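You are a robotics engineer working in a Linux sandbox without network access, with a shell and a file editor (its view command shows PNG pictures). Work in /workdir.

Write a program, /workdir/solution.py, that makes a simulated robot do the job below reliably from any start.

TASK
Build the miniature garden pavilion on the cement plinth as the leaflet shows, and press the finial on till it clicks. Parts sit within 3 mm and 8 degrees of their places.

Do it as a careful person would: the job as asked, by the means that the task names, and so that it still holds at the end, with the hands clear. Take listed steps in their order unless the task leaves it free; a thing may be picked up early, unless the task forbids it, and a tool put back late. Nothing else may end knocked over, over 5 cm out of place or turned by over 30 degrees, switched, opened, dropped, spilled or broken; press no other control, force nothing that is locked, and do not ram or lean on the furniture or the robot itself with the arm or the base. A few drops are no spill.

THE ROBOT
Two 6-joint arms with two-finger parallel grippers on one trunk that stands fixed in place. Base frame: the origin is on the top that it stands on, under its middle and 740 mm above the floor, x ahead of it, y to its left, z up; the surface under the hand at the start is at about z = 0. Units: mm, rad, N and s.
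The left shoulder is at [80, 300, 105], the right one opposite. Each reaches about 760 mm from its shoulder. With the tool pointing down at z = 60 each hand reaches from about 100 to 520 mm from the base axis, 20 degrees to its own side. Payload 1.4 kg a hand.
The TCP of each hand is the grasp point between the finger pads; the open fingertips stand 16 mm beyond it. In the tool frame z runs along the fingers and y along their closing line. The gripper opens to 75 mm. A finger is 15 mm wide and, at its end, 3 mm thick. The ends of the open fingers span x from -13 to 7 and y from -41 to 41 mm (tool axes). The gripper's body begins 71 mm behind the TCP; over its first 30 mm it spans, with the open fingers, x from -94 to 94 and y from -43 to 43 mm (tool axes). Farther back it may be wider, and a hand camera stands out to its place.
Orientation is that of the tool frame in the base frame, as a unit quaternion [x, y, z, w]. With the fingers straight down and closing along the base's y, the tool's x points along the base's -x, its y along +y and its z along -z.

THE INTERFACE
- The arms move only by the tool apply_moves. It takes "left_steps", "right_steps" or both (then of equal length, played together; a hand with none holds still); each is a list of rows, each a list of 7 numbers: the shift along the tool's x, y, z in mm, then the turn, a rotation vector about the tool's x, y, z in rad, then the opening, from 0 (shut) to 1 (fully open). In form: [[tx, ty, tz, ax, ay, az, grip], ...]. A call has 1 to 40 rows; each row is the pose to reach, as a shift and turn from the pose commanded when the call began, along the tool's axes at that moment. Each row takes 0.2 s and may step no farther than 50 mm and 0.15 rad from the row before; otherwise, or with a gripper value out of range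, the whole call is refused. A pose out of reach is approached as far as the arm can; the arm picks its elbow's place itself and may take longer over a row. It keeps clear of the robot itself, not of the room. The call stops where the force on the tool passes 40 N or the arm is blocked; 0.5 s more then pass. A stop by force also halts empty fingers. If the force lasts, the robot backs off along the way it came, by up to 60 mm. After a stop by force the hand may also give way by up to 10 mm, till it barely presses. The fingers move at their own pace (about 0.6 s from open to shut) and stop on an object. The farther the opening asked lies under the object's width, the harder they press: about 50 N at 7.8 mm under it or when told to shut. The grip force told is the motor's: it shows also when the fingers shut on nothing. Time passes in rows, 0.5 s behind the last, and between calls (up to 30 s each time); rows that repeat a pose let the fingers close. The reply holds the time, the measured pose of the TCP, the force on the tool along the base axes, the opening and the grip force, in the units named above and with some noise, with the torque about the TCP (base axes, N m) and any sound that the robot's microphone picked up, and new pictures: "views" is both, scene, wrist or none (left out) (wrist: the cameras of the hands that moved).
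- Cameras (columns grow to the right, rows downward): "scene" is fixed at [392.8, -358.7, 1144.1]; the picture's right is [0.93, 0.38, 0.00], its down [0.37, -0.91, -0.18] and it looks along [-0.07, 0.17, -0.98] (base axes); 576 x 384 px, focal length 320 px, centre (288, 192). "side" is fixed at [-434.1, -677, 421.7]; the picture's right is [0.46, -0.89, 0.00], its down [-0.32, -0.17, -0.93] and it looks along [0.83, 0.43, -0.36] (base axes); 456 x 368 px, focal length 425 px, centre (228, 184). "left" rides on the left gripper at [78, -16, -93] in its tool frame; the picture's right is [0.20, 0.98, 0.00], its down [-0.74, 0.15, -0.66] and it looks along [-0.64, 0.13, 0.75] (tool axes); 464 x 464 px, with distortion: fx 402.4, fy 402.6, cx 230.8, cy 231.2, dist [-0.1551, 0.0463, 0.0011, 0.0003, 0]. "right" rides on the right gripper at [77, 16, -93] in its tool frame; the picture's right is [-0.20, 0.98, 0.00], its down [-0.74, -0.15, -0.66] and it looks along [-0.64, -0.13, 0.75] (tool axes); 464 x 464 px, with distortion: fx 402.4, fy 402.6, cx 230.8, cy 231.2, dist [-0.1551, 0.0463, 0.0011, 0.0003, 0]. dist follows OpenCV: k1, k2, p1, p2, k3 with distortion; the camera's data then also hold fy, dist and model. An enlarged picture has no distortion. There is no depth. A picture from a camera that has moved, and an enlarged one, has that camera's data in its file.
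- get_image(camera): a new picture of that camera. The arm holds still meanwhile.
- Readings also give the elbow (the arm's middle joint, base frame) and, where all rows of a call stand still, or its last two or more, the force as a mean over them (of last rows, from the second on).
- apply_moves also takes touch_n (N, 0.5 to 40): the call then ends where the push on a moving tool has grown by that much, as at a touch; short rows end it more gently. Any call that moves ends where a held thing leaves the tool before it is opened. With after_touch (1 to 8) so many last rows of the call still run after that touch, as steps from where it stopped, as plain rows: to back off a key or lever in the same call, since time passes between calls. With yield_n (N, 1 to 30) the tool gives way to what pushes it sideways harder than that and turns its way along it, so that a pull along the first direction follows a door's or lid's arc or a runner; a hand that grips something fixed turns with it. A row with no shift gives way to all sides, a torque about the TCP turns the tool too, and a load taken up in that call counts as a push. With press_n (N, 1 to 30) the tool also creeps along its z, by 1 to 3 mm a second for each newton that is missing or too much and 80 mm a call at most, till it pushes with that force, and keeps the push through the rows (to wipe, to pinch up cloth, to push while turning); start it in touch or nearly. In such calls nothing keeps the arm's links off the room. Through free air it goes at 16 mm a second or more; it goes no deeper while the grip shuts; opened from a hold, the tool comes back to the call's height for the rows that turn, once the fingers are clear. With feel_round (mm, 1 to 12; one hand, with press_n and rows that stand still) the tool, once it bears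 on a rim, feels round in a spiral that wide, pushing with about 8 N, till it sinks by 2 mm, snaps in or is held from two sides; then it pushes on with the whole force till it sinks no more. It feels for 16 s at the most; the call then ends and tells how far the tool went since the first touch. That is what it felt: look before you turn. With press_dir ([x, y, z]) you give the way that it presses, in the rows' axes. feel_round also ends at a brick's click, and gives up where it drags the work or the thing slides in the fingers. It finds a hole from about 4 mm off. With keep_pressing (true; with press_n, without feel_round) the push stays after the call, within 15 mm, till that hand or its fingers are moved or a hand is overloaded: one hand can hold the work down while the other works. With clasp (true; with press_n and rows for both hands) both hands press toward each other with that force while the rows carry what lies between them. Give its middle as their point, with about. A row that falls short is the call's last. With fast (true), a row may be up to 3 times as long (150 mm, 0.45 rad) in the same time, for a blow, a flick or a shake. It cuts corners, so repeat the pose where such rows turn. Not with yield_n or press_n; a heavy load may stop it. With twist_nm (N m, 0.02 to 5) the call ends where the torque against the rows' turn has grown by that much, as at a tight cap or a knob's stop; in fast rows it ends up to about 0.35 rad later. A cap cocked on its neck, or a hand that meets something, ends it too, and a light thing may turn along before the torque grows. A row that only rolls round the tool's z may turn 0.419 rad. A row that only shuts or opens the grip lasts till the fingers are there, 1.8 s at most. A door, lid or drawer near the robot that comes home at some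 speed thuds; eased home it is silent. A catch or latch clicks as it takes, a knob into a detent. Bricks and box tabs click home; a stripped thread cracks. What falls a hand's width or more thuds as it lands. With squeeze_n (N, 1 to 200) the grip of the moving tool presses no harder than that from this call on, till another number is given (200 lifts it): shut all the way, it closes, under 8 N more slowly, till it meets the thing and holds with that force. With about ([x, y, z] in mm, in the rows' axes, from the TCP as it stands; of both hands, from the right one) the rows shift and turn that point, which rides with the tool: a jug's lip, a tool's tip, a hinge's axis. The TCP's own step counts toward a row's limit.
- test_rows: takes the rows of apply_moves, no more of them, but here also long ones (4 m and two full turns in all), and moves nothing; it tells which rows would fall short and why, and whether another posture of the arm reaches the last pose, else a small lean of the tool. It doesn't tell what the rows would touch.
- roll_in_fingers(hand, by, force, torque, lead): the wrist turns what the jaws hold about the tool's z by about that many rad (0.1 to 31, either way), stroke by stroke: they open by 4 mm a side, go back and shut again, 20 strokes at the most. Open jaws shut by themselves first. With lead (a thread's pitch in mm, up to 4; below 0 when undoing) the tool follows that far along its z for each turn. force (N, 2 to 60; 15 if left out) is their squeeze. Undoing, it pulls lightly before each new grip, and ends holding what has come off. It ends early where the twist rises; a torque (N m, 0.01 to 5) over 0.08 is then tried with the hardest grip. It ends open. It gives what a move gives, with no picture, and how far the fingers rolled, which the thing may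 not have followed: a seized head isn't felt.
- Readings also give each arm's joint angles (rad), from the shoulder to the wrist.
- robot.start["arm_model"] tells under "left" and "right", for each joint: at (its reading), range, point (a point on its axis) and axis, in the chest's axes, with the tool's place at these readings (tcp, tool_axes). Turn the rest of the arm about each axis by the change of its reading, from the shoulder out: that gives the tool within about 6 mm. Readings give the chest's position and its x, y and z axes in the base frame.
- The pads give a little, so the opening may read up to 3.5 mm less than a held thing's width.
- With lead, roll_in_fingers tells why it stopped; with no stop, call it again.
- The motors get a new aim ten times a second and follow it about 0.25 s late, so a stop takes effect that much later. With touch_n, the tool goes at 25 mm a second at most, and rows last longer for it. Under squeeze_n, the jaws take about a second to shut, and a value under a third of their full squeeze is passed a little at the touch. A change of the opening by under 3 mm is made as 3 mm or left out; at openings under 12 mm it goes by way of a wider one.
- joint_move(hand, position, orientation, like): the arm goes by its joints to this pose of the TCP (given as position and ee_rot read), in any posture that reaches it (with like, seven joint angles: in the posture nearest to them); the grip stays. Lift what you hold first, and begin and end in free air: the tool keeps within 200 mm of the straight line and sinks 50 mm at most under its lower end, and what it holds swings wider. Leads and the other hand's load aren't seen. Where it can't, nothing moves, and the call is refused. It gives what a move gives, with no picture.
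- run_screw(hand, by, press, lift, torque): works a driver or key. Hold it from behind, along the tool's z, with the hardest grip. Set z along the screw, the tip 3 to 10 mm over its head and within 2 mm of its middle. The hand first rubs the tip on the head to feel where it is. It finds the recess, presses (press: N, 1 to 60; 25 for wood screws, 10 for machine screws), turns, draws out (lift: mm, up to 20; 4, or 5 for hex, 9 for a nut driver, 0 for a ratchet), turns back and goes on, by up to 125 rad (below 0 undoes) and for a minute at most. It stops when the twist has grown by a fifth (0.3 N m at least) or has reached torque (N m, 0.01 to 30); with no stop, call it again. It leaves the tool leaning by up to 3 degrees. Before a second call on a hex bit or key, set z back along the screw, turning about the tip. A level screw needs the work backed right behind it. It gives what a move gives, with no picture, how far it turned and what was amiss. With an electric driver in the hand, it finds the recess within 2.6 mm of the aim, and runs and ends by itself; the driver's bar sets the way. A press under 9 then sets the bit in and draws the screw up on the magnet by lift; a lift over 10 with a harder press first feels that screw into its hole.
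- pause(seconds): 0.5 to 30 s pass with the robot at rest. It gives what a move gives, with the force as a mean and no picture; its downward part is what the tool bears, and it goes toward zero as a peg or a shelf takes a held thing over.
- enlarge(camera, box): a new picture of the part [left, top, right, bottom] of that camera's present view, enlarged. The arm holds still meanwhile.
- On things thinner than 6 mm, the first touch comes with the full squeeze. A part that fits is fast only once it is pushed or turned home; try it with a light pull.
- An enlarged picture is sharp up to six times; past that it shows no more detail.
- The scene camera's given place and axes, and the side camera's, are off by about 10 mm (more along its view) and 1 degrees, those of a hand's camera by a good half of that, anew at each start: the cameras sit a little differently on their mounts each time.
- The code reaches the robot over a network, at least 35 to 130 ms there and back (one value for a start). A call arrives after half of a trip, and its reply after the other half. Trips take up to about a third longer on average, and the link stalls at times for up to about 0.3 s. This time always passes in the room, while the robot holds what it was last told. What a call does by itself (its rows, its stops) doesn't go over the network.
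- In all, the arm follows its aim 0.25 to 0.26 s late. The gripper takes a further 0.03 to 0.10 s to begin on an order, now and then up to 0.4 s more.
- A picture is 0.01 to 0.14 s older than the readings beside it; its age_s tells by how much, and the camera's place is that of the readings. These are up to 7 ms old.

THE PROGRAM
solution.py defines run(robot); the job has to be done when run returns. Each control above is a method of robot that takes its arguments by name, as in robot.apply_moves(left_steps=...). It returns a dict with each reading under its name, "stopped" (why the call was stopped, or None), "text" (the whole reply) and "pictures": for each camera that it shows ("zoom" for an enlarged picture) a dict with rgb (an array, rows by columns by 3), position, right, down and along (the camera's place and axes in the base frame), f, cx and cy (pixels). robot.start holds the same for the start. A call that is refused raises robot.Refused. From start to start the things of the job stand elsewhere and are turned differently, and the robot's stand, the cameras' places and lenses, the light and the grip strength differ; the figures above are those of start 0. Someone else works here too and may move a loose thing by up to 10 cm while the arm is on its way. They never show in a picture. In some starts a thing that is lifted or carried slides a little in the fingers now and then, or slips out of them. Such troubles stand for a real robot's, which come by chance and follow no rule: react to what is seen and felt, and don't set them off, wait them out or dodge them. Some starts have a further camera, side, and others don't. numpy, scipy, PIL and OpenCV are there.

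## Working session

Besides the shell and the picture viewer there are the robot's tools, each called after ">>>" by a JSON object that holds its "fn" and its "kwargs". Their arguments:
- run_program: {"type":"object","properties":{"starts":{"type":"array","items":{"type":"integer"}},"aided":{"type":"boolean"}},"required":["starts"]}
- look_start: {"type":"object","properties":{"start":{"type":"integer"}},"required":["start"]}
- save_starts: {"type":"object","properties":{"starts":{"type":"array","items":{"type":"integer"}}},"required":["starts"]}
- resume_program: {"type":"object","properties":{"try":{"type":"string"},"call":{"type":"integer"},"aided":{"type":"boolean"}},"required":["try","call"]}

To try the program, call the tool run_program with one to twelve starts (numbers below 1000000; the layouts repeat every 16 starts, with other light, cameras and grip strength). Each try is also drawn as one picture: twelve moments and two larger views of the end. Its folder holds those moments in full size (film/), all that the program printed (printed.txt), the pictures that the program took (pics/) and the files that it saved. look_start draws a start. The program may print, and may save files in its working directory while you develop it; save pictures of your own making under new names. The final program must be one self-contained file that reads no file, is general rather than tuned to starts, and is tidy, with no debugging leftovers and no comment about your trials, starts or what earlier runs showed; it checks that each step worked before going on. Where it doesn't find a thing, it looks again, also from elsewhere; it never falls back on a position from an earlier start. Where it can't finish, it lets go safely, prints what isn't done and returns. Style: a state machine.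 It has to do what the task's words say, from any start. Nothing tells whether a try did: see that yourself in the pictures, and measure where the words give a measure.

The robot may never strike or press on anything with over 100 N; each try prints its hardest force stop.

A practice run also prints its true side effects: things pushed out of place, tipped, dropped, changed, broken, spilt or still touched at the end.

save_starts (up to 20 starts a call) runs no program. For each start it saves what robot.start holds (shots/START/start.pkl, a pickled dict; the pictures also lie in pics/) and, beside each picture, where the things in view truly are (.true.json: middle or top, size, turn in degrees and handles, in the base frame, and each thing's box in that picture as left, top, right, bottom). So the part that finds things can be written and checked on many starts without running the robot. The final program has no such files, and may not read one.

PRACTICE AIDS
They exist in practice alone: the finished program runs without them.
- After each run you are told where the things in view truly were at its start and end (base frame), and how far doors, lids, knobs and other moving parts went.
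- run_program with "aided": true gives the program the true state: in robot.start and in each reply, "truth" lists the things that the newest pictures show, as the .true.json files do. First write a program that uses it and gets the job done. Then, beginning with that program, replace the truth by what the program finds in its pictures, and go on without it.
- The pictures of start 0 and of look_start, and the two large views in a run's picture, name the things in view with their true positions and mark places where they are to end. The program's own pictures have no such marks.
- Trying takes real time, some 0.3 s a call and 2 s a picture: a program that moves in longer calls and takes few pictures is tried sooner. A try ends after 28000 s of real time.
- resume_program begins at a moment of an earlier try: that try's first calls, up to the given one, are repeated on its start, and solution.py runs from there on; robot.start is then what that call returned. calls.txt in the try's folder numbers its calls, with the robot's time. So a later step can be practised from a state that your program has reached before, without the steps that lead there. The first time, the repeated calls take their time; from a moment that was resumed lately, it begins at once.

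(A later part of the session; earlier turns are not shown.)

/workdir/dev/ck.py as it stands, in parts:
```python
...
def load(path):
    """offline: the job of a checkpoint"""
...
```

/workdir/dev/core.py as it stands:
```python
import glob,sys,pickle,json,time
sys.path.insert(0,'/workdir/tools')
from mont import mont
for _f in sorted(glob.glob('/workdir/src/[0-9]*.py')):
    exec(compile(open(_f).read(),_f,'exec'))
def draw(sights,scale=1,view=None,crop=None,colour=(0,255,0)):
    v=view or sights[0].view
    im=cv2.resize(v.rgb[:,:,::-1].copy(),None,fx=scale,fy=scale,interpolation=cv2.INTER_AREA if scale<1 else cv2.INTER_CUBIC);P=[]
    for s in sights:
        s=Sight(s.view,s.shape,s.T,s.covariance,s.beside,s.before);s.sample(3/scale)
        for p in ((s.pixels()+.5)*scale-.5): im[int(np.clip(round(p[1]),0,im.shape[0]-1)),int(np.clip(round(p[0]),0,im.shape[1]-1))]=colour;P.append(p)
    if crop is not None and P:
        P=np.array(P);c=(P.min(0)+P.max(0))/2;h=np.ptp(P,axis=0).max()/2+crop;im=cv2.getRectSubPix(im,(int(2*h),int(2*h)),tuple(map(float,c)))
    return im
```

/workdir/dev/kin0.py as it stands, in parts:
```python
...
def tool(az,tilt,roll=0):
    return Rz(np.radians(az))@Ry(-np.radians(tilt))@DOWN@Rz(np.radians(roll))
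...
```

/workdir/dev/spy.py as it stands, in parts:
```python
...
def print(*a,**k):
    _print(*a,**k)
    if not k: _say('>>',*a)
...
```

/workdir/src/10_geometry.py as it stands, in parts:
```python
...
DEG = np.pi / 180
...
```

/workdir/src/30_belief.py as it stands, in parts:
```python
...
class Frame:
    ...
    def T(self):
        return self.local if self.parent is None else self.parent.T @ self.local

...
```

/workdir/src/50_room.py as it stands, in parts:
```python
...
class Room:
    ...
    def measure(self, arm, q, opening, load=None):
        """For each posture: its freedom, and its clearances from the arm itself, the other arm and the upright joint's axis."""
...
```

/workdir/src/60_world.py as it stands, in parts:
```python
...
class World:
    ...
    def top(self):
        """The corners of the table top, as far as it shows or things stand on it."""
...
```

```bash
cd /workdir; cat src/45_arm.py src/50_room.py
```

```text
# ----------------------------------------------------------------------------
# Driving an arm whose joints are soft, stick, and stand off their readings.
# ----------------------------------------------------------------------------

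class Trouble(Exception):
    """A step did not go as it should."""


class Joints(Frame):
    """The tool's pose as the joints give it. What is learnt is how far each joint stands from its reading:
    by a fixed angle, by its give under load, and by its backlash."""
    USUAL = np.array([[0, 0, 0, 0, 0, 0], [0, 0.04, 0.04, 0.4, 0.4, 0.4], [-0.12, -0.06, -0.06, -0.06, -0.06, -0.06]]) * DEG
    DOUBT = np.array([[1, 1.5, 1.5, 2, 2, 2], [0, 0.05, 0.05, 0.25, 0.25, 0.25], [0.12, 0.08, 0.08, 0.1, 0.1, 0.1]]) * DEG

    def __init__(self, belief, parent, chain):
        super().__init__(belief, parent, np.eye(4), np.diag(self.DOUBT.ravel() ** 2))
        self.chain, self.terms = chain, self.USUAL
        self.read(*np.zeros((3, 6)))

    def read(self, q, drive, push):
        """drive: which way each motor pulls, from -1 to 1; push: its torque beyond weight and friction, in N m."""
        self.q, self.push, self.causes = q, push, np.array([np.ones(6), self.chain.weight(q) - push, drive])
        self.change(np.zeros(self.terms.size))

    def change(self, by):
        self.terms = self.terms + by.reshape(self.terms.shape)
        self.offsets = (self.terms * self.causes).sum(0)
        self.local = self.chain.forward(self.q + self.offsets)

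    def own_rates(self):
        J = adjoint(pose(self.local[:3, :3].T)) @ self.chain.jacobian(self.q + self.offsets)
        return np.hstack([J * cause for cause in self.causes])


class Arm:
    HOME = np.array([0, -56, 140, -52, 90, 0]) * DEG
    FRICTION = np.array([0.35, 0.85, 1.2, 0.8, 0.7, 0.5]) * DEG
    STIFFNESS = np.array([100, 85, 85, 15, 15, 15]) * 1000.0
    FOLD = np.array([0, 0, 1, 1, 0, 0]) * DEG
    SLACK = spread(0.5, 0.12)

    def __init__(self, robot, belief, side, sounds):
        self.robot, self.side, self.camera_side = robot, side, 1 if side == "right" else -1
        self.chain = Chain(robot.start, side)
        about_base = adjoint(pose(p=self.chain.base))
        self.stand = Frame(belief, None, np.eye(4), about_base @ spread((1, 1, 2), (0.9, 0.9, 0.3)) @ about_base.T)
        self.joints = Joints(belief, self.stand, self.chain)
        self.hand = Frame(belief, self.joints, np.eye(4), spread(2, 0.5))
        self.tool = Frame(belief, self.hand, np.eye(4), self.SLACK)
        self.aim, self.opening, self.held = np.array(robot.start[side + "_joint angles"])[JOINTS], FULL_GAP, None
        self.skew, self.sounds, self.adrift = np.zeros(3), sounds, False
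        self.note(robot.start)
        self.forget_lag()
        self.told_mount = inverse(self.chain.forward(self.q)) @ told_pose(robot.start["pictures"][side])
        self.camera = Camera(belief, self.tool, self.told_mount, spread((2.5, 3.5, 7), 0.3), robot.start["pictures"][side])

    @property
    def q(self):
        return self.joints.q

    def read(self, T):
        """Takes a new reading of the tool's pose; what was known of its slack fades as the joints move."""
        q = self.chain.solve(T)
        lag = self.aim - q
        push = np.sign(lag) * np.maximum(np.abs(lag) - 1.4 * self.FRICTION, 0) * self.STIFFNESS / 1000
        moved = np.abs(q - self.q).max() / DEG + 10 * np.abs(push - self.joints.push).max()
        self.tool.fade(np.exp(-moved / 50 - 0.15 * min(moved, 1)), self.SLACK)
        self.joints.read(q, np.clip(lag / self.FRICTION, -1, 1), push)

    def listen(self, reply):
        self.sounds += re.findall("snap|click|pop", str(reply.get("heard")))

    def note(self, reply):
        self.reply, self.gap = reply, reply[self.side + "_finger_gap"]
        self.listen(reply)
        by_joints = self.chain.forward(np.array(reply[self.side + "_joint angles"])[JOINTS])[:3, :3]
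        told = Rotation.from_quat(reply[self.side + "_ee_rot"]).as_matrix()
        self.read(pose(nearest_rotation(by_joints + told), reply[self.side + "_position"] + self.skew))

    def solve(self, T):
        """The joint readings at which the tool truly has the pose T."""
        return self.chain.solve(inverse(self.stand.T) @ T @ inverse(self.hand.local @ self.tool.local)) - self.joints.offsets

    def tool_at(self, q):
        return self.stand.T @ self.chain.forward(q + self.joints.offsets) @ (self.hand.local @ self.tool.local)

    def bones(self, q):
        return carry(self.stand.T, self.chain.bones(q + self.joints.offsets))

    def balls(self, q):
        """Points that fill the arm and its hand, to within 45 mm."""
        hand = np.array([(x, y, z) for x, z in ((0, -10), (-60, -65), (0, -75)) for y in (-40, 40)] + [(75, 0, -100)])
        return np.concatenate([self.bones(q), carry(self.tool_at(q), hand)], -2)

    def load(self):
        """Points on what the hand holds, in its tool's frame."""
        return self.held and carry(self.held.local, np.vstack([self.held.shape.corners[::3], self.held.shape.skin[::4]]))

    def covers(self):
        """(shape, pose) of the hand and the arm, as they hide things from the other hand's camera."""
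        return [(gripper_shape(round(self.gap)), self.tool.T), (Balls(np.vstack([self.bones(self.q), self.camera.T[:3, 3]]), 40), np.eye(4))]

    def picture(self, point=None, radius=np.inf):
        """A view from the hand's camera, of a ball or of all that it sees; enlarging takes the distortion out.
        The camera's place tells the tool's pose best, and skew keeps the other readings in line with it."""
        seen = Z if point is None else carry(inverse(self.camera.T), point)
        reply = self.robot.enlarge(camera=self.side, box=box_around(self.robot.start["pictures"][self.side], seen, radius))
        self.listen(reply)
        picture = reply["pictures"]["zoom"]
        T = told_pose(picture) @ inverse(self.told_mount)
        self.skew = self.skew + 0.7 * np.clip((T - self.chain.forward(self.q))[:3, 3], -3, 3)
        self.read(T)
        return View(picture, self.camera)

    def rows(self, aims):
        """Joint aims as the robot takes them: as steps from the present aim."""
        origin = self.chain.forward(self.aim)
        return {self.side + "_steps": [[*gap(origin, T).tolist(), self.opening / FULL_GAP] for T in self.chain.forward(aims)]}

    def leeway(self, q):
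        """Asks the robot by how many degrees, up to 5, elbow and wrist could fold beyond a posture."""
        aims = np.vstack([np.linspace(self.aim, q, 11)[1:], q + np.arange(1, 6)[:, None] * self.FOLD])
        short = re.search(r"short: row ([\d, ]+)", self.robot.test_rows(**self.rows(aims))["text"])
        barred = [int(row) - 10 for row in re.findall(r"\d+", short[1])] if short else []
        return min([max(degrees - 1, 0) for degrees in barred if degrees >= 0], default=5)

    def play(self, aims):
        """Sends joint aims, one a row; returns why the robot stopped, or None."""
        aims = np.vstack([self.aim, aims])
        tools, rows = self.chain.forward(aims), []
        for k in range(1, len(aims)):
            step = gap(tools[k - 1], tools[k])
            rows += list(np.linspace(aims[k - 1], aims[k], int(max(length(step[:3]) / 45, length(step[3:]) / 0.135)) + 2)[1:])
        for first in range(0, len(rows), 40):
            batch = np.array(rows[first:first + 40])
            reply = self.robot.apply_moves(**self.rows(batch))
            short = next((reply[key] for key in reply if key.startswith(self.side + " hand out of reach")), None)
            stopped, self.adrift = reply["stopped"] or short, self.adrift or bool(short)
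            self.aim = np.array(reply[self.side + "_joint angles"])[JOINTS] if stopped else batch[-1]
            self.note(reply)
            if stopped:
                return stopped

    def play_through(self, aims):
        stopped = self.play(aims)
        if stopped:
            raise Trouble(f"the {self.side} arm was stopped: {stopped}")

    def lead(self, path, pace):
        """Aims for a joint path at pace mm a row, each ahead of its joint by as much as that is known to lag;
        and which way each joint moves last, or 0 if that is hardly at all."""
        path = np.vstack([self.q, path])
        steps = np.maximum(np.linalg.norm(np.diff(self.chain.forward(path)[:, :3, 3], axis=0), axis=1),
                           np.abs(np.diff(path, axis=0)).max(1) * 400)
        marks = np.r_[0, np.cumsum(steps + 1e-6)]
        at = np.linspace(0, marks[-1], int(marks[-1] / pace) + 2)
        path = np.stack([np.interp(at, marks, joint) for joint in path.T], 1)
        aims, ways, run = [], np.zeros(6), np.zeros(6)
        for before, q in zip(path, path[1:]):
            now = np.where(np.abs(q - before) > 0.04 * DEG, np.sign(q - before), ways)
            ways, run = now, np.where(now == ways, run, 0) + np.abs(q - before)
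            aims.append(q + (self.lag[1] * (1 + ways) + self.lag[-1] * (1 - ways)) / 2)
        return aims, ways * (run > 0.6 * DEG)

    def move(self, path, pace=40.0, rest=2):
        """Follows a joint path; if it rests for some rows at the end, it learns how far the joints lag."""
        aims, ways = self.lead(path, pace)
        self.play_through(aims + aims[-1:] * rest)
        for way, lag in self.lag.items() if rest else ():
            lag += 0.4 * (ways == way) * np.clip(self.aim - self.q - lag, -0.8 * DEG, 0.8 * DEG)

    def run_up(self, goal):
        """Comes to a posture with all joints from the same side each time, so that their lag repeats and is learnt."""
        J = self.chain.jacobian(goal)[:3]
        backs = np.array([(a, -1.3, b, c, d, 1) for a in (-0.7, 0.7) for b in (-1, 1) for c in (-1, 1) for d in (-1, 1)]) * DEG
        shifts = backs @ J.T
        back = backs[(np.linalg.norm(shifts[:, :2], axis=1) + 3 * np.maximum(7 - shifts[:, 2], 0)).argmin()]
        aims, aim = self.lead([goal + back], 6)[0], goal + np.where(back < 0, self.lag[1], self.lag[-1])
        self.play_through(aims + aims[-1:] * 3 + [aim + back * part for part in (0.75, 0.5, 0.25, 0, 0, 0, 0, 0)])
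        for lag in self.lag.values():
            lag += 0.4 * np.clip(goal - self.q, -0.8 * DEG, 0.8 * DEG)

    def jump(self, q):
        """Goes to a posture by the robot's own means, which also sets its aim for certain."""
        T = self.chain.forward(q)
        self.note(self.robot.joint_move(hand=self.side, position=T[:3, 3].tolist(), like=np.insert(q, 2, 0).tolist(),
                                        orientation=Rotation.from_matrix(T[:3, :3]).as_quat().tolist()))
        self.aim, self.adrift = q, False

    def anchor(self):
        """In free air: sets the robot's aim anew if it may have come apart from the one that is kept here."""
        if self.adrift or (np.abs(self.aim - self.q) > self.FRICTION + 2.2 * DEG).any():
            self.jump(self.q)
            self.forget_lag()

    def forget_lag(self):
        self.lag = {1: self.FRICTION.copy(), -1: -self.FRICTION}

    def lean(self, point, force):
        """How far the aim has to lie beyond the joints for the tool to put this force on a point."""
        return force @ self.chain.jacobian(self.q + self.joints.offsets, point)[:3] / self.STIFFNESS

    def strive(self, goal):
        """One step toward a posture against a load: the aim moves on by most of what is missing."""
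        return self.play(self.aim + 0.8 * (goal - self.q) * np.array([[1 / 3], [2 / 3], [1], [1]]))

    def relax(self):
        """Eases the aim back to where the arm is, so that it neither pushes nor moves when the fingers open."""
        for _ in range(8):
            beyond = (np.abs(self.aim - self.q) - self.FRICTION).max() / DEG
            if beyond < 1.5 or self.play(np.linspace(self.aim, (self.aim + self.q) / 2, int(beyond) + 2)[1:]):
                break
        self.play(np.linspace(self.aim, self.q + (self.lag[1] + self.lag[-1]) / 2, 3)[1:])

    def grip(self, opening):
        self.opening = opening
        self.play([self.aim] * 3)


# ----------------------------------------------------------------------------
# Planning: a height map of what stands on the table, and ways that keep clear of it.
# ----------------------------------------------------------------------------

class Room:
    """bodies: (shape, pose) pairs; bounds: the part of the room that the arms keep to; spheres: the other arm,
    which they keep apart from; cramped: by how much each of the clearances may fall short."""
    CELL, ORIGIN, SIZE = 2.0, np.array([-400.0, -1000.0]), (660, 1000)
    MARGINS = np.array([2, 6, 12, 20, 32, 46, 52, 60, 70])
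    FLOOR, LINK = -1.0, 5
    COSTS = np.array([np.inf, 3.0, 1.0, 0.25, 0.0])

    def __init__(self, bodies, bounds, spheres):
        self.spheres, self.apart, self.cramped = spheres, 130, np.zeros(3)
        self.top = np.full(self.SIZE, 900.0, np.float32)
        low, high = self.cells(np.array(bounds))
        self.top[low[0]:high[0], low[1]:high[1]] = self.FLOOR
        for shape, T in bodies:
            for corners, faces in zip(shape.solids, shape.faces):
                self.paint(carry(T, corners), faces @ inverse(T))
        maps, grown, steps = [], self.top, 0
        for margin in self.MARGINS:
            while steps * self.CELL < margin:
                grown = cv2.dilate(grown, cv2.getStructuringElement((cv2.MORPH_RECT, cv2.MORPH_CROSS, cv2.MORPH_CROSS)[steps % 3], (3, 3)))
                steps += 1
            maps.append(grown + (0.75 * margin - 0.5))
        self.maps = np.array(maps, np.float32)

    def cells(self, points):
        return np.clip(((points[..., :2] - self.ORIGIN) / self.CELL + 0.5).astype(int), 0, np.array(self.SIZE) - 1)

    def paint(self, corners, faces):
        low, high = self.cells(corners.min(0)), self.cells(corners.max(0)) + 1
        grid = np.stack(np.mgrid[low[0]:high[0], low[1]:high[1]], -1) * self.CELL + self.ORIGIN
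        slope = np.where(np.abs(faces[:, 2]) < 1e-3, 1e-3, faces[:, 2])
        z = -(grid @ faces[:, :2].T + faces[:, 3] - 0.05) / slope
        top, bottom = z[..., slope > 0].min(-1), z[..., slope < 0].max(-1)
        patch = self.top[low[0]:high[0], low[1]:high[1]]
        np.maximum(patch, np.where(top >= bottom, top, self.FLOOR), out=patch)

    def freedom(self, points, grades):
        """For each set of points: 0 if one is closer than its margin, up to 4 if all keep three margins more."""
        cells = self.cells(points)
        cells = cells[..., 0] * self.SIZE[1] + cells[..., 1] + grades * self.top.size
        return sum((points[..., 2] > self.maps.take(cells + k * self.top.size)).all(-1).astype(int) for k in range(4))

    def headroom(self, points):
        """How far points could sink before one meets something; below 0 if they stick in something."""
        return (points[:, 2] - self.maps[0][tuple(self.cells(points).T)]).min()

    def measure(self, arm, q, opening, load=None):
        """For each posture: its freedom, and its clearances from the arm itself, the other arm and the upright joint's axis."""
        def nearest(points, centres):
            return np.linalg.norm(points[..., None, :] - centres[..., None, :, :], axis=-1).min((-1, -2))

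        points, grades = gripper_cloud(round(opening), arm.camera_side)
        if load is not None:
            points, grades = np.vstack([points, load]), np.r_[grades, np.zeros(len(load), int)]
        tools, bones = arm.tool_at(q), arm.bones(q)
        points, palm, camera = [carry(tools, each) for each in (points, PALM[None], arm.told_mount[None, :3, 3] - 25 * Z)]
        skin, upper_arm = points[..., 5::12, :], np.concatenate([bones[..., :1, :] - 55 * Z, bones[..., :8, :]], -2)
        own = np.min([nearest(palm, upper_arm) - 124, nearest(camera, upper_arm) - 70, nearest(skin, upper_arm) - 50], 0)
        other = np.minimum(nearest(np.concatenate([palm, bones], -2), self.spheres), nearest(np.concatenate([camera, skin], -2), self.spheres) + 40)
        freedom = np.minimum(self.freedom(points, grades), self.freedom(bones[..., 3:, :], self.LINK))
        return freedom, np.stack([own, other - self.apart, arm.chain.outreach(q) - 40], -1)

    def cost(self, arm, q, opening, load=None):
        """What each posture costs for coming near things, the other arm or the arm itself."""
        freedom, clearances = self.measure(arm, q, opening, load)
        return self.COSTS[np.minimum(freedom, np.clip((clearances + self.cramped).min(-1) // 8 + 1, 0, 4).astype(int))]


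def rising(arm, tools, straight):
    """Joint paths away from tool poses: straight up, then by the shoulder alone, which is always in reach."""
    column = arm.solve(shifted(tools[..., None, :, :], Z * np.linspace(0, straight, int(straight / 14) + 2)[:, None]))
    lever = np.linalg.norm(tools[..., :2, 3] - arm.chain.base[:2], axis=-1)
    swing = np.array([10, 22, 36, 52]) / np.maximum(lever[..., None], 250)
    return np.concatenate([column, column[..., -1:, :] - swing[..., None] * np.eye(6)[SHOULDER]], -2)


def approach_costs(arm, room, tools, straight, opening):
    """What it costs to bring the tool down to each of these poses, and away again."""
    paths = rising(arm, tools, straight)
    costs = arm.chain.strain(paths).max(-1)
    for pick in slice(0, 1), slice(1, None):
        open_ = np.isfinite(costs)
        if open_.any():
            costs[open_] += room.cost(arm, paths[open_][:, pick], opening).mean(-1)
    return costs


def route(arm, room, goal):
    """A joint path through free air from where the arm is to goal, or None."""
    def through(*stops):
        stops = [arm.q, *stops, goal]
        legs = [np.linspace(a, b, int(np.abs(b - a).max() / (1.6 * DEG)) + 2)[1:] for a, b in zip(stops, stops[1:])]
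        path = np.vstack(legs)
        costs = room.cost(arm, path, arm.opening, arm.load())
        leaving = np.logical_and.accumulate(~np.isfinite(costs)) & (np.arange(len(path)) < 4)
        return np.where(leaving, 10, costs).sum() + 0.03 * len(path), path

    def raised(q, degrees):
        return np.clip(q - np.eye(6)[SHOULDER] * degrees * DEG, *(arm.chain.limits + [0.08, -0.08]).T)

    room.cramped[0] = max(room.cramped[0], 10 - room.measure(arm, goal, arm.opening, arm.load())[1][0])
    tries = [through()]
    for first, last in (5, 5), (12, 12), (22, 22), (35, 35), (10, 35), (35, 10), (55, 55):
        if min(cost for cost, _ in tries) > 0.03 * len(tries[0][1]) + 1.2:
            tries.append(through(raised(arm.q, first), raised(goal, last)))
    random = np.random.default_rng(0)
    if not np.isfinite(min(cost for cost, _ in tries)):
        tries.append(through(raised(arm.q, 10), np.r_[arm.q[0], arm.HOME[1:]], np.r_[goal[0], arm.HOME[1:]], raised(goal, 10)))
    for _ in range(60):
        if not np.isfinite(min(cost for cost, _ in tries)):
            middle = raised((arm.q + goal + arm.HOME) / 3 + random.normal(size=6) * 0.4, 0)
            tries.append(through(raised(arm.q, random.uniform(0, 30)), middle, raised(goal, random.uniform(0, 30))))
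    cost, path = min(tries, key=lambda each: each[0])
    return path if np.isfinite(cost) else None


def viewpoints(arm, room, point, nearest, farthest, count, aslant=False):
    """Postures, as unlike each other as may be, in which the hand's camera looks at a point from well clear of things.
    aslant: more from the side than from above, and with the point anywhere in the middle half of the picture."""
    random, mount, n = np.random.default_rng(int(arm.reply["t"])), arm.camera.local, 900 if aslant else 300
    bearing = np.arctan2(*(point - arm.chain.base)[1::-1])
    R = tool_axes(bearing + random.uniform(-1, 1, n) * (95 if aslant else 60) * DEG, random.uniform(-10 if aslant else -25, 42, n) * DEG)
    seen = np.c_[random.uniform(-0.25, 0.25, (n, 2)) * aslant, np.ones(n)] * random.uniform(nearest, farthest, (n, 1))
    tools = pose(R, point - (R @ carry(mount, seen)[..., None])[..., 0])
    costs = approach_costs(arm, room, shifted(tools, -Z * 40), 0, FULL_GAP) + arm.chain.strain(arm.solve(tools))
    postures = arm.solve(tools[np.argsort(costs)[:min(np.isfinite(costs).sum(), 8 * count)]])
    chosen = list(postures[:1])
    while 0 < len(chosen) < min(count, len(postures)):
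        chosen.append(postures[np.linalg.norm(postures[:, None] - chosen, axis=2).min(1).argmax()])
    return chosen


class Grasp:
    """A pinch at (x, y, z) across a width, with the hand's heading and tilt in degrees, on a part that
    stands upright or lies in one of its other ways. T: the tool's pose in the part's frame."""

    def __init__(self, kind, tilt, x, y, z, heading, width, cost, lying=0):
        R = tool_axes(heading * DEG, tilt * DEG)
        self.T = (inverse(kind.rests[lying]) if lying else np.eye(4)) @ pose(R, np.array([x, y, z]) - R @ PAD)
        self.tilt, self.width, self.cost = tilt, width, cost + (min(abs(tilt - 12), 60) / 40) ** 2 + 3 * (tilt < -40)


@lru_cache(maxsize=None)
def grasps_of(kind):
    return np.array([Grasp(kind, tilt, *hold) for hold in kind.holds for tilt in range(-120, 121, 10)])


BULB_GRASPS = np.array([Grasp(FINIAL, tilt, 0, 0, 18.5, 0, 13, 0) for tilt in range(0, 71, 10)])


def grasp_costs(arm, room, kind, T, grasps, straight, play):
    """For each of these grasps on a part at T: the cost of its best way in, and the tool's pose for that."""
    tools = kind.equals(T) @ np.array([grasp.T for grasp in grasps]).reshape(-1, 1, 4, 4)
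    widths, costs = np.array([grasp.width for grasp in grasps]), np.full(tools.shape[:2], np.inf)
    for width in set(widths):
        some = (widths == width)[:, None] & (tools[..., 2, 2] < 0.3) & (np.abs(tools[..., 2, 1]) < 0.4)
        costs[some] = approach_costs(arm, room, tools[some], straight, min(width + play, FULL_GAP))
    return costs.min(1), tools[np.arange(len(tools)), costs.argmin(1)]
```

```bash
cd /workdir; cat tools/log.sh; cat dev/ck.py; cat dev/spy.py; ls runs/036_start67 | grep ck | tr '\n' ' '; tools/log.sh 036_start67 | tail -40
```

```text
#!/bin/bash
# brief log of a run: tools/log.sh RUN [from-pattern]
f=$(ls -d /workdir/runs/$1* | tail -1); grep -vE "^ *[0-9]+     v[0-9]+ .* m[0-9.]+ n[0-9]+ s|runup \(|picture moved|None .{1,2}hardest press of base[^,]*$|None \{.stops so far.: [0-9]+\}|\[(bring|pick|check|choose)\]|  grip [1-9]" $f/dev.txt | sed -n "/${2:-offsets}/,\$p" | sed "s|  *| |g" | cut -c1-${3:-170}
from core import *
import os,types,re
def load(path):
    """offline: the job of a checkpoint"""
    src=open('/workdir/dev/spy.py').read().replace("open('dev.txt','w')","sys.stdout")
    import core
    g=vars(core)
    if '_Un' not in g: exec(src,g);g['_KEEP']=False
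    path=glob.glob('/workdir/runs/'+path+'*')[0]
    robot=types.SimpleNamespace(Refused=KeyError)
    u=g['_Un'](open(path,'rb'));u.robot=robot
    job,n,first,top=u.load();robot.start=robot.first=first;job.world.top=lambda:top
    for c in [job.world.scene]+[a.camera for a in job.world.arms]: c.__dict__.setdefault('cast',np.zeros(2))
    for a in job.world.arms: a.__dict__.setdefault('adrift',False)
    return job


# ---- development only: logs, overlays, checkpoints ----
import re,pickle,time,traceback,os,glob
_LOG=open('dev.txt','w');_N=[0];_T0=time.time();_SEEN=[];_U=[0];_C=[0];_LAST=[None];_SIGHTS=[]
def _say(*a): __import__("builtins").print(f'{time.time()-_T0:4.0f}',*a,file=_LOG,flush=True)
def _r(v,n=1): return ' '.join(f'{x:.{n}f}' for x in np.ravel(v)).join('()')
def _g(d): return _r(np.r_[d[:3],d[3:]/DEG])
def _wrap(cls,name,after=None,before=None):
    if not hasattr(cls,name): return
    f=getattr(cls,name)
    def g(s,*a,**k):
        c=before(s,*a,**k) if before else None
        r=f(s,*a,**k)
        if after: after(s,r,c,*a,**k)
        return r
    g.__name__=name;setattr(cls,name,g)
def _flush():
    if not _SEEN: return
    v=_SEEN[0][0].view;k=1.5 if v.size[0]<500 else 1;im=cv2.resize(v.rgb[:,:,::-1].copy(),None,fx=k,fy=k,interpolation=cv2.INTER_CUBIC)
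    for s,col in _SEEN:
        s=Sight(s.view,s.shape,s.T,s.covariance,s.beside,s.before)
        if s.sample(3/k):
            p=np.clip(np.round((s.pixels()+.5)*k-.5),0,np.array(im.shape[1::-1])-1).astype(int);im[p[:,1],p[:,0]]=col
    cv2.imwrite(f'v{v.n:03d}.jpg',im,[1,88]);_SEEN.clear()
def _mark(s,col):
    if _SEEN and _SEEN[0][0].view is not s.view: _flush()
    _SEEN.append((s,col))
def _vinit(s,r,c,*a):
    _N[0]+=1;s.n=_N[0]
    if _KEEP and s.size[0]<600: cv2.imwrite(f'r{s.n:03d}.jpg',s.rgb[:,:,::-1],[1,97,cv2.IMWRITE_JPEG_SAMPLING_FACTOR,cv2.IMWRITE_JPEG_SAMPLING_FACTOR_444])
_KEEP=True
_wrap(View,'__init__',_vinit)
def _pic(a,v,c,*x,**k):
    d=gap(a.chain.forward(c),a.chain.forward(a.q))
    if length(d[:3])>.8: _say('     picture moved',_g(d))
    v.arm=dict(side=a.side,q=a.q,aim=a.aim,held=a.held and a.held.kind.name,mount=a.told_mount,F=a.reply[a.side+'_contact_force'],gap=a.gap)
_wrap(Arm,'picture',_pic,lambda a,*x,**k:a.q)
def _srch(s,r,c,*a): _LAST[0]=s
_wrap(Sight,'search',_srch)
def _note(name,s,ok): _SIGHTS.append(dict(name=name,ok=ok,n=s.view.n,f=s.view.f,centre=s.view.centre,T=s.T,expected=s.expected,cov=s.covariance,beside=list(s.beside),before=list(s.before),merit=s.merit,camera=s.view.camera.T,info=s.information,pull=s.pull,arm=getattr(s.view,'arm',None)))
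def _took(w,r,c,f,s):
    name=getattr(getattr(f,'kind',0),'name','fingers');_note(name,s,True)
    _mark(s,(0,255,0));_say(f'    v{s.view.n}',name,f'm{s.merit:.2f} n{len(s.points)} s{s.strain:.0f}',_g(gap(s.expected,s.T)))
_wrap(World,'take_in',_took)
def _obs(w,r,c,t,v,*a):
    if r is not True and _LAST[0] is not c: s=_LAST[0];_note(t.kind.name,s,False);_mark(s,(255,0,255));_say(f'    v{v.n}',t.kind.name,r,f'm{s.merit:.2f} n{len(s.points)}',_r(s.shares(t.kind.colour),2))
_wrap(World,'observe',_obs,lambda w,t,v,*a:_LAST[0])
_wrap(World,'find',lambda w,r,c,t,v,*a:_say('   find',t.kind.name,r,_r(t.middle) if r else '',f'yaw {yaw_of(t.T)/DEG:.0f} lean {lean_of(t.T)/DEG:.0f}' if r else ''))
def _registry():
    R={}
    for n,k in globals().items():
        if isinstance(k,Kind):
            R[n]=k;R[n+'.shape']=k.shape
            for i,g in enumerate(grasps_of(k)): R[f'{n}.g{i}']=g
        elif isinstance(k,Colour): R[n]=k
    for i,g in enumerate(BULB_GRASPS): R[f'bulb{i}']=g
    for i,p in enumerate(p for s in LEAFLET_STEPS for p in s): R[f'place{i}']=p
    return R
_REG=_registry();_IDS={id(v):k for k,v in _REG.items()}
class _P(pickle.Pickler):
    def persistent_id(s,o):
        if isinstance(o,_Robot): return 'robot'
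        if isinstance(o,View): return 'none'
        if isinstance(o,type) and o.__module__==Job.__module__: return 'class:'+o.__name__
        return _IDS.get(id(o))
    def reducer_override(s,o):
        if not isinstance(o,type) and type(o).__module__==Job.__module__ and hasattr(o,'__dict__') and not callable(o):
            import copyreg
            return copyreg._reconstructor,(type(o),object,None),{k:({a:b for a,b in v.items() if a!='pictures'} if k=='reply' else v) for k,v in o.__dict__.items()}
        return NotImplemented
class _Un(pickle.Unpickler):
    def persistent_load(s,p): return s.robot if p=='robot' else None if p=='none' else globals()[p[6:]] if p.startswith('class:') else _REG.get(p)
def _state(n):
    def f(s,*a):
        _say(f'[{n}] t={max(x.reply["t"] for x in s.world.arms):.0f} call={_C[0]}')
        if n in _STATES:
            with open(f'ck{_C[0]:04d}_{n}.pkl','wb') as o: _P(o).dump((s,_N[0],s.robot.first,s.world.top()))
    return f
_STATES='trace fold_arms survey sweep calibrate choose pick bring set_down check press recover put_away report hook pull judge_plinth'.split()
for _n in _STATES: _wrap(Job,_n,None,_state(_n))
def _chosen(s,r,c):
    e=s.errand
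    if e and r.__name__ in('pick','bring','set_down'): _say('  errand',e.part.kind.name,e.arm.side,'tilt',e.grasp.tilt,'hold',_r(carry(e.grasp.T,PAD)),'cost',round(e.cost,1),'drop',e.drop,'place',_r(e.place.T[:3,3]) if e.place else None)
_wrap(Job,'choose',_chosen)
def _jp(s,r,c):
    e=s.errand
    if s.origin is not None: _say('  plinth',_g(gap(s.origin,s.world.plinth.T@PLINTH_MIDDLE)),'goal',s.stand is not None and _g(gap(s.origin,s.stand)),e and (e.arm.side,_r(e.socket),_r(e.way@s.origin[:3,:3]),round(lean_of(e.pick)/DEG)))
_wrap(Job,'judge_plinth',_jp)
_wrap(Job,'post_watcher',lambda s,r,c:_say('  watcher',s.watcher and _r(s.watcher.camera.T[:3,3]-s.errand.part.middle,0),'own',_r(s.errand.arm.camera.T[:3,3]-s.errand.part.middle,0)))
_wrap(Arm,'lean',lambda a,r,c,p,f:_say('     lean',_r(f),'lag',_r((a.aim-a.q)/DEG),'tool',_r(a.tool.T[:3,3]),_F(a)))
_wrap(Arm,'strive',lambda a,r,c,g:_say('     strive',_r(a.tool_at(g)[:3,3]-a.tool.T[:3,3]),_F(a)))
_print=print
def print(*a,**k):
    _print(*a,**k)
    if not k: _say('>>',*a)
_wrap(Job,'calibrate',lambda s,r,c:_say('  offsets',_r(s.errand.arm.joints.terms/DEG,2),'stand',_g(gap(np.eye(4),s.errand.arm.stand.local)),'hand',_g(gap(np.eye(4),s.errand.arm.hand.local)),'mount',_g(gap(s.errand.arm.told_mount,s.errand.arm.camera.local))))
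def _F(arm): return 'F'+_r(arm.reply[arm.side+'_contact_force'])
def _where(n): return lambda s,r,c:_say(f'  {n} ->{r.__name__} call={_C[0]}',_g(gap(s.over_rim(0),s.errand.part.T)),_F(s.errand.arm),f'runups {_U[0]-c} miss {s.miss:.1f}' if n=='hover' else '')
for _n in 'hover dip seek sink'.split(): _wrap(Job,_n,_where(_n),lambda s:_U[0])
def _ru(a,r,c,goal,*x): _U[0]+=1;_say('     runup',_r((a.q-goal)/DEG,2),_r(a.tool.T[:3,3]-a.tool_at(goal)[:3,3]))
_wrap(Arm,'run_up',_ru)
_wrap(Job,'reach',lambda s,r,c:_say('  around',_g(s.pad_offset()),'runups',_U[0]-c),lambda s:_U[0])
_wrap(Job,'check',lambda s,r,c:_say('  checked',_g(gap(s.errand.place.T,s.errand.part.local)),'at',_r(s.errand.part.middle)))
_wrap(Arm,'grip',lambda a,r,c,o,*x:_say('  grip',o,a.gap))
class _Robot:
    def __init__(s,r): s.r=r;s.start=r.start;s.first=r.start;s.Refused=r.Refused
    def __getattr__(s,n):
        f=getattr(s.r,n)
        def g(**k):
            r=f(**k);_C[0]+=1
            extra={a:b for a,b in r.items() if a not in s.start and a not in('truth','taken','stopped','stops so far') and not a.endswith(('mean force',)) and not any(w in a for w in('joints allow','of its own','stopped in'))}
            if re.search('sound|click|thud|hear',r.get('text','')): _say('  SOUND',[l for l in r['text'].split('\n') if re.search('sound|click|thud|hear',l)])
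            if n!='test_rows' and (r.get('stopped') or extra): _say('  !!',n,r.get('stopped'),extra)
            return r
        return g
def _dump():
    for s in _SIGHTS:
        for k in 'beside','before': s[k]=[(_IDS.get(id(a)) or (a.solids if isinstance(a,Shape) else (a.centres,a.radius)),T,h) for a,T,h in s[k]]
    pickle.dump(_SIGHTS,open('sights.pkl','wb'))
def _resumed(robot):
    """The job of the checkpoint named in /workdir/resume.txt, and the state to go on with."""
    name=open('/workdir/resume.txt').read().strip();u=_Un(open(name,'rb'));u.robot=robot
    job,_N[0],robot.first,top=u.load();robot.start=robot.first;_C[0]=int(name.split('ck')[-1][:4]);state=name.split('ck')[-1][5:-4]
    job.world.top=lambda:top;_IDS[id(job.world.top)]='none'
    new=Job(robot)
    for a,b in [(job.world.scene,new.world.scene)]+[(a.camera,b.camera) for a,b in zip(job.world.arms,new.world.arms)]: a.cast=b.cast
    for a,b in [(job,new),(job.world,new.world),*zip(job.world.arms,new.world.arms)]:
        for k,v in b.__dict__.items(): a.__dict__.setdefault(k,v)
    return job,state
def run(robot):
    spy=_Robot(robot)
    if robot.start['t']>0:
        job,state=_resumed(spy)
        job.fold_arms=(lambda:_probe(job)) if '_probe' in globals() else getattr(job,state);_IDS[id(job.fold_arms)]='none'
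    else: job=Job(spy);pickle.dump({k:v for k,v in robot.start.items() if k!='pictures'},open('start.pkl','wb'))
    try: job.run()
    except Exception: _say(traceback.format_exc());raise
    finally: _flush();_dump();_say('END',_C[0],'calls',job.tries,'tries')
ck0000_fold_arms.pkl ck0005_survey.pkl ck0022_calibrate.pkl ck0022_choose.pkl ck0039_choose.pkl ck0039_pick.pkl ck0052_set_down.pkl ck0060_calibrate.pkl ck0060_choose.pkl ck0081_choose.pkl ck0081_pick.pkl ck0084_choose.pkl ck0084_pick.pkl ck0089_choose.pkl ck0089_pick.pkl ck0094_choose.pkl ck0094_pick.pkl ck0099_choose.pkl ck0099_pick.pkl ck0104_choose.pkl ck0104_pick.pkl ck0109_choose.pkl ck0109_pick.pkl ck0114_recover.pkl ck0116_survey.pkl ck0132_choose.pkl ck0132_pick.pkl ck0150_bring.pkl ck0180_check.pkl ck0182_choose.pkl ck0200_pick.pkl ck0218_bring.pkl ck0241_check.pkl ck0243_choose.pkl ck0243_pick.pkl ck0257_bring.pkl ck0290_check.pkl ck0292_choose.pkl ck0298_pick.pkl ck0298_recover.pkl ck0300_put_away.pkl ck0300_recover.pkl ck0300_report.pkl ck0300_survey.pkl  316 >> survey: there is no free way for the left arm
 316 [recover] t=563 call=300
 316 [survey] t=563 call=300
 316 >> survey: there is no free way for the left arm
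 316 [recover] t=563 call=300
 316 [survey] t=563 call=300
 317 >> survey: there is no free way for the left arm
 317 [recover] t=563 call=300
 317 [survey] t=563 call=300
 318 >> survey: there is no free way for the left arm
 318 [recover] t=563 call=300
 318 [survey] t=563 call=300
 319 >> survey: there is no free way for the left arm
 319 [recover] t=563 call=300
 319 [survey] t=563 call=300
 319 >> survey: there is no free way for the left arm
 319 [recover] t=563 call=300
 319 [survey] t=563 call=300
 320 >> survey: there is no free way for the left arm
 320 [recover] t=563 call=300
 320 [put_away] t=563 call=300
 321 >> put_away: there is no free way for the left arm
 321 [recover] t=563 call=300
 321 [put_away] t=563 call=300
 321 >> put_away: there is no free way for the left arm
 321 [recover] t=563 call=300
 321 [put_away] t=563 call=300
 322 >> put_away: there is no free way for the left arm
 322 [recover] t=563 call=300
 322 [put_away] t=563 call=300
 323 >> put_away: there is no free way for the left arm
 323 [recover] t=563 call=300
 323 [put_away] t=563 call=300
 324 >> put_away: there is no free way for the left arm
 324 [recover] t=563 call=300
 324 [put_away] t=563 call=300
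 324 >> put_away: there is no free way for the left arm
 324 [report] t=563 call=300
 324 >> Not put in place: drum stool, grooved post, grooved post, grooved post, grooved post, lattice screen, low railing, low railing, beam frame, large roof, small roof
 324 END 300 calls 20 tries
```

```bash
cd /workdir; tools/log.sh 036_start67 | head -130
```

```text
 42 offsets (0.74 0.37 -0.36 -1.23 0.49 1.04 0.00 0.06 0.04 0.40 0.40 0.37 -0.17 -0.04 -0.05 -0.07 -0.11 -0.01) stand (0.9 -0.0 -1.9 -0.1 -1.3 0.1) hand (0.9 2.5 -0.1 0.2
 43 errand step block right tilt 20 hold (0.0 7.0 12.0) cost 12.1 drop 0.0 place None
 46 find step block True (464.2 21.6 10.0) yaw 110 lean 0
 50 around (0.3 -0.2 0.5 -0.3 -0.1 -0.0) runups 1
 51 grip 0 45.2
 52 [set_down] t=84 call=52
 63 [calibrate] t=100 call=60
 69 v25 plinth None m0.15 n225 (0.03 1.00)
 75 v26 plinth None m0.18 n22 (0.00 0.00)
 87 v29 plinth False m0.22 n428 (0.74 0.62)
 90 v30 plinth False m0.18 n413 (0.74 0.67)
 92 v31 plinth False m0.12 n459 (0.80 0.59)
 92 offsets (-0.01 0.10 0.05 -2.49 -0.69 3.04 0.00 0.06 0.05 0.54 0.54 0.42 -0.17 -0.05 -0.05 -0.10 -0.10 -0.05) stand (0.6 1.4 -1.1 0.0 -0.8 0.0) hand (0.1 -0.0 -1.9 -0.
 93 errand step block left tilt 20 hold (0.0 7.0 15.5) cost 7.3 drop 0 place (0.0 -87.2 7.0)
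 95 v32 step block False m0.40 n134 (1.00 0.83)
 96 find step block True (152.2 77.8 10.0) yaw 66 lean 0
 96 errand step block right tilt 20 hold (0.0 7.0 15.5) cost 7.6 drop 0 place (0.0 -87.2 7.0)
 103 v33 step block False m0.37 n142 (1.00 0.59)
 104 find step block True (127.9 86.8 10.0) yaw -114 lean 0
 104 errand step block left tilt 20 hold (0.0 7.0 15.5) cost 7.3 drop 0 place (0.0 -87.2 7.0)
 111 v34 step block False m0.22 n157 (1.00 0.54)
 112 find step block True (152.6 78.1 10.0) yaw 66 lean 0
 113 errand step block right tilt 20 hold (0.0 7.0 15.5) cost 7.6 drop 0 place (0.0 -87.2 7.0)
 119 v35 step block False m0.36 n142 (1.00 0.51)
 120 find step block True (127.5 87.1 10.0) yaw -114 lean 0
 121 errand step block left tilt 20 hold (0.0 7.0 15.5) cost 7.3 drop 0 place (0.0 -87.2 7.0)
 127 v36 step block False m0.33 n151 (1.00 0.65)
 129 find step block True (152.8 78.3 10.0) yaw 66 lean 0
 129 errand step block right tilt 20 hold (0.0 7.0 15.5) cost 7.6 drop 0 place (0.0 -87.2 7.0)
 136 v37 step block False m0.37 n143 (1.00 0.57)
 136 find step block True (127.6 86.9 10.0) yaw -114 lean 0
 137 errand step block left tilt 20 hold (0.0 7.0 15.5) cost 7.3 drop 0 place (0.0 -87.2 7.0)
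 143 v38 step block False m0.37 n137 (1.00 0.76)
 144 find step block False 
 144 >> pick: the step block is not where it was
 144 [recover] t=299 call=114
 146 [survey] t=304 call=116
 155 v40 plinth False m0.30 n368 (1.00 0.56)
 155 find plinth True (239.0 104.0 15.0) yaw -91 lean 0
 161 find step block True (136.7 86.0 14.5) yaw -115 lean 4
 162 errand step block right tilt 10 hold (0.0 7.0 15.5) cost 10.0 drop 0 place (0.0 -87.2 7.0)
 174 around (-1.1 -1.3 -0.8 0.5 -0.1 0.1) runups 3
 175 grip 0 45.2
 186 watcher (136 257 156) own (109 -29 97)
 201 hover ->dip call=170 (-0.6 0.6 3.7 0.1 0.7 -0.2) F(-0.4 -0.1 1.2) runups 4 miss 0.6
 202 lean (-0.0 -0.0 -2.5) lag (-0.4 0.8 1.0 -0.5 -0.5 -0.5) tool (176.5 104.8 40.5) F(-0.6 1.8 0.5)
 204 dip ->sink call=174 (0.4 0.1 -6.9 -0.4 -0.3 -0.2) F(-1.3 -1.6 2.5) 
 206 sink ->release call=177 (-0.0 0.1 -6.8 -0.2 -0.1 -0.1) F(1.4 2.8 3.7) 
 209 >> The step block is in its place.
 209 checked (-0.0 -0.1 0.4 -0.9 -0.0 0.1) at (167.3 105.6 17.5)
 215 errand drum stool left tilt 20 hold (0.0 0.0 16.0) cost 7.0 drop 4 place (-29.0 -14.0 18.0)
 227 around (-1.0 1.7 0.6 -0.0 -0.2 0.0) runups 3
 228 grip 0 14.4
 241 watcher (27 -359 10) own (-99 74 70)
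 247 hover ->dip call=232 (1.1 0.2 3.2 -0.0 -0.7 0.2) F(0.4 -0.7 0.9) runups 2 miss 0.2
 250 dip ->sink call=235 (-0.7 -0.0 -4.9 -0.1 1.0 0.2) F(-0.1 -0.1 1.3) 
 253 sink ->release call=238 (-0.7 0.1 -7.7 -0.1 0.5 0.2) F(-0.5 0.1 6.8) 
 256 >> The drum stool is in its place.
 256 checked (-0.1 -0.2 0.3 0.1 -0.6 -0.0) at (240.9 133.6 30.8)
 259 errand miniature table right tilt 20 hold (0.0 0.0 30.0) cost 6.2 drop 0 place (0.0 4.0 18.0)
 266 around (0.9 0.3 0.6 -0.1 -0.1 0.2) runups 1
 267 grip 0 29.6
 289 watcher (-347 39 82) own (-81 -93 76)
 300 hover ->dip call=281 (0.4 -0.6 2.7 -0.0 -0.4 -0.1) F(0.5 0.6 0.6) runups 4 miss 0.7
 302 dip ->sink call=284 (-1.1 -0.0 -8.6 -0.2 0.6 0.3) F(-0.3 -2.3 0.8) 
 304 sink ->release call=287 (-0.4 0.3 -11.2 -0.0 0.0 -0.3) F(1.0 1.6 6.3) 
 307 >> The miniature table is in its place.
 307 checked (-0.2 -0.1 0.2 -0.1 -0.1 0.0) at (258.2 103.9 36.7)
 309 errand drum stool right tilt 10 hold (0.0 0.0 19.5) cost 7.0 drop 0 place (29.0 -14.0 18.0)
 310 >> pick: there is no free way for the left arm
 310 [recover] t=558 call=298
 311 [survey] t=563 call=300
 312 >> survey: there is no free way for the left arm
 312 [recover] t=563 call=300
 312 [survey] t=563 call=300
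 312 >> survey: there is no free way for the left arm
 312 [recover] t=563 call=300
 312 [survey] t=563 call=300
 313 >> survey: there is no free way for the left arm
 313 [recover] t=563 call=300
 313 [survey] t=563 call=300
 314 >> survey: there is no free way for the left arm
 314 [recover] t=563 call=300
 314 [survey] t=563 call=300
 315 >> survey: there is no free way for the left arm
 315 [recover] t=563 call=300
 315 [survey] t=563 call=300
 316 >> survey: there is no free way for the left arm
 316 [recover] t=563 call=300
 316 [survey] t=563 call=300
 316 >> survey: there is no free way for the left arm
 316 [recover] t=563 call=300
 316 [survey] t=563 call=300
 317 >> survey: there is no free way for the left arm
 317 [recover] t=563 call=300
 317 [survey] t=563 call=300
 318 >> survey: there is no free way for the left arm
 318 [recover] t=563 call=300
 318 [survey] t=563 call=300
 319 >> survey: there is no free way for the left arm
 319 [recover] t=563 call=300
 319 [survey] t=563 call=300
 319 >> survey: there is no free way for the left arm
 319 [recover] t=563 call=300
 319 [survey] t=563 call=300
 320 >> survey: there is no free way for the left arm
 320 [recover] t=563 call=300
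 320 [put_away] t=563 call=300
 321 >> put_away: there is no free way for the left arm
 321 [recover] t=563 call=300
 321 [put_away] t=563 call=300
 321 >> put_away: there is no free way for the left arm
 321 [recover] t=563 call=300
 321 [put_away] t=563 call=300
 322 >> put_away: there is no free way for the left arm
 322 [recover] t=563 call=300
 322 [put_away] t=563 call=300
 323 >> put_away: there is no free way for the left arm
 323 [recover] t=563 call=300
 323 [put_away] t=563 call=300
 324 >> put_away: there is no free way for the left arm
 324 [recover] t=563 call=300
 324 [put_away] t=563 call=300
 324 >> put_away: there is no free way for the left arm
 324 [report] t=563 call=300
 324 >> Not put in place: drum stool, grooved post, grooved post, grooved post, grooved post, lattice screen, low railing, low railing, beam frame, large roof, small roof
 324 END 300 calls 20 tries
```

```bash
cd /workdir/dev; cat > t_67.py <<'E'
from ck import *
np.set_printoptions(precision=1,suppress=True,linewidth=150)
j=load('036_start67/ck0300_survey');w=j.world
for a in w.arms:
    print(a.side,a.q/DEG,a.tool.T[:3,3],a.opening)
a=w.arms[0]
room=w.room(a,now=True)
print(room.cramped,room.measure(a,a.q,a.opening),room.measure(a,a.HOME,a.opening))
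print(w.top())
for t in w.things: print(t.kind.name,t.known,t.middle,t.parent is not None)
E
python3 t_67.py; ls /workdir/runs/036_start67 | grep -v '^[vr][0-9]' | grep -v ck0
```

```text
left [106.5 -23.3 126.5  82.4 112.9  93.5] [ 35.  144.2 103.6] 26.8
right [63.2 18.3 74.4 55.3 89.5  4.7] [255.6  98.5 175.5] 42.2
[0. 0. 0.] (np.int64(4), array([ 31.9,  52.3, 120.5])) (np.int64(4), array([249.6,  99.8,  37.6]))
[[ -90.  -590. ]
 [ 703.2  680. ]]
leaflet True [604.8 312.8 132.5] False
plinth True [239.3 104.1  15. ] False
parts holder True [243.4 355.4   9. ] False
large roof True [ 506.  -175.5   32. ] False
beam frame True [399.5 262.4   6. ] False
small roof True [ 398.6 -405.    24.5] False
lattice screen True [290.4 353.4  41. ] True
grooved post True [202.1 447.1  56. ] True
grooved post True [199.7 387.2  56. ] True
grooved post True [197.2 327.2  56. ] True
grooved post True [194.7 267.3  56. ] True
low railing True [250.7 410.1  22. ] True
low railing True [246.1 300.2  22. ] True
step block True [167.1 105.6  17.5] True
miniature table True [258.2 103.9  36.7] True
finial True [ 273.  -101.9    7.1] False
drum stool True [ 255.8 -201.9   12.5] False
drum stool True [240.6 133.2  30.8] True
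calls.txt
dev.txt
film
film.png
pics
printed.txt
sights.pkl
solution.py
start.pkl
```

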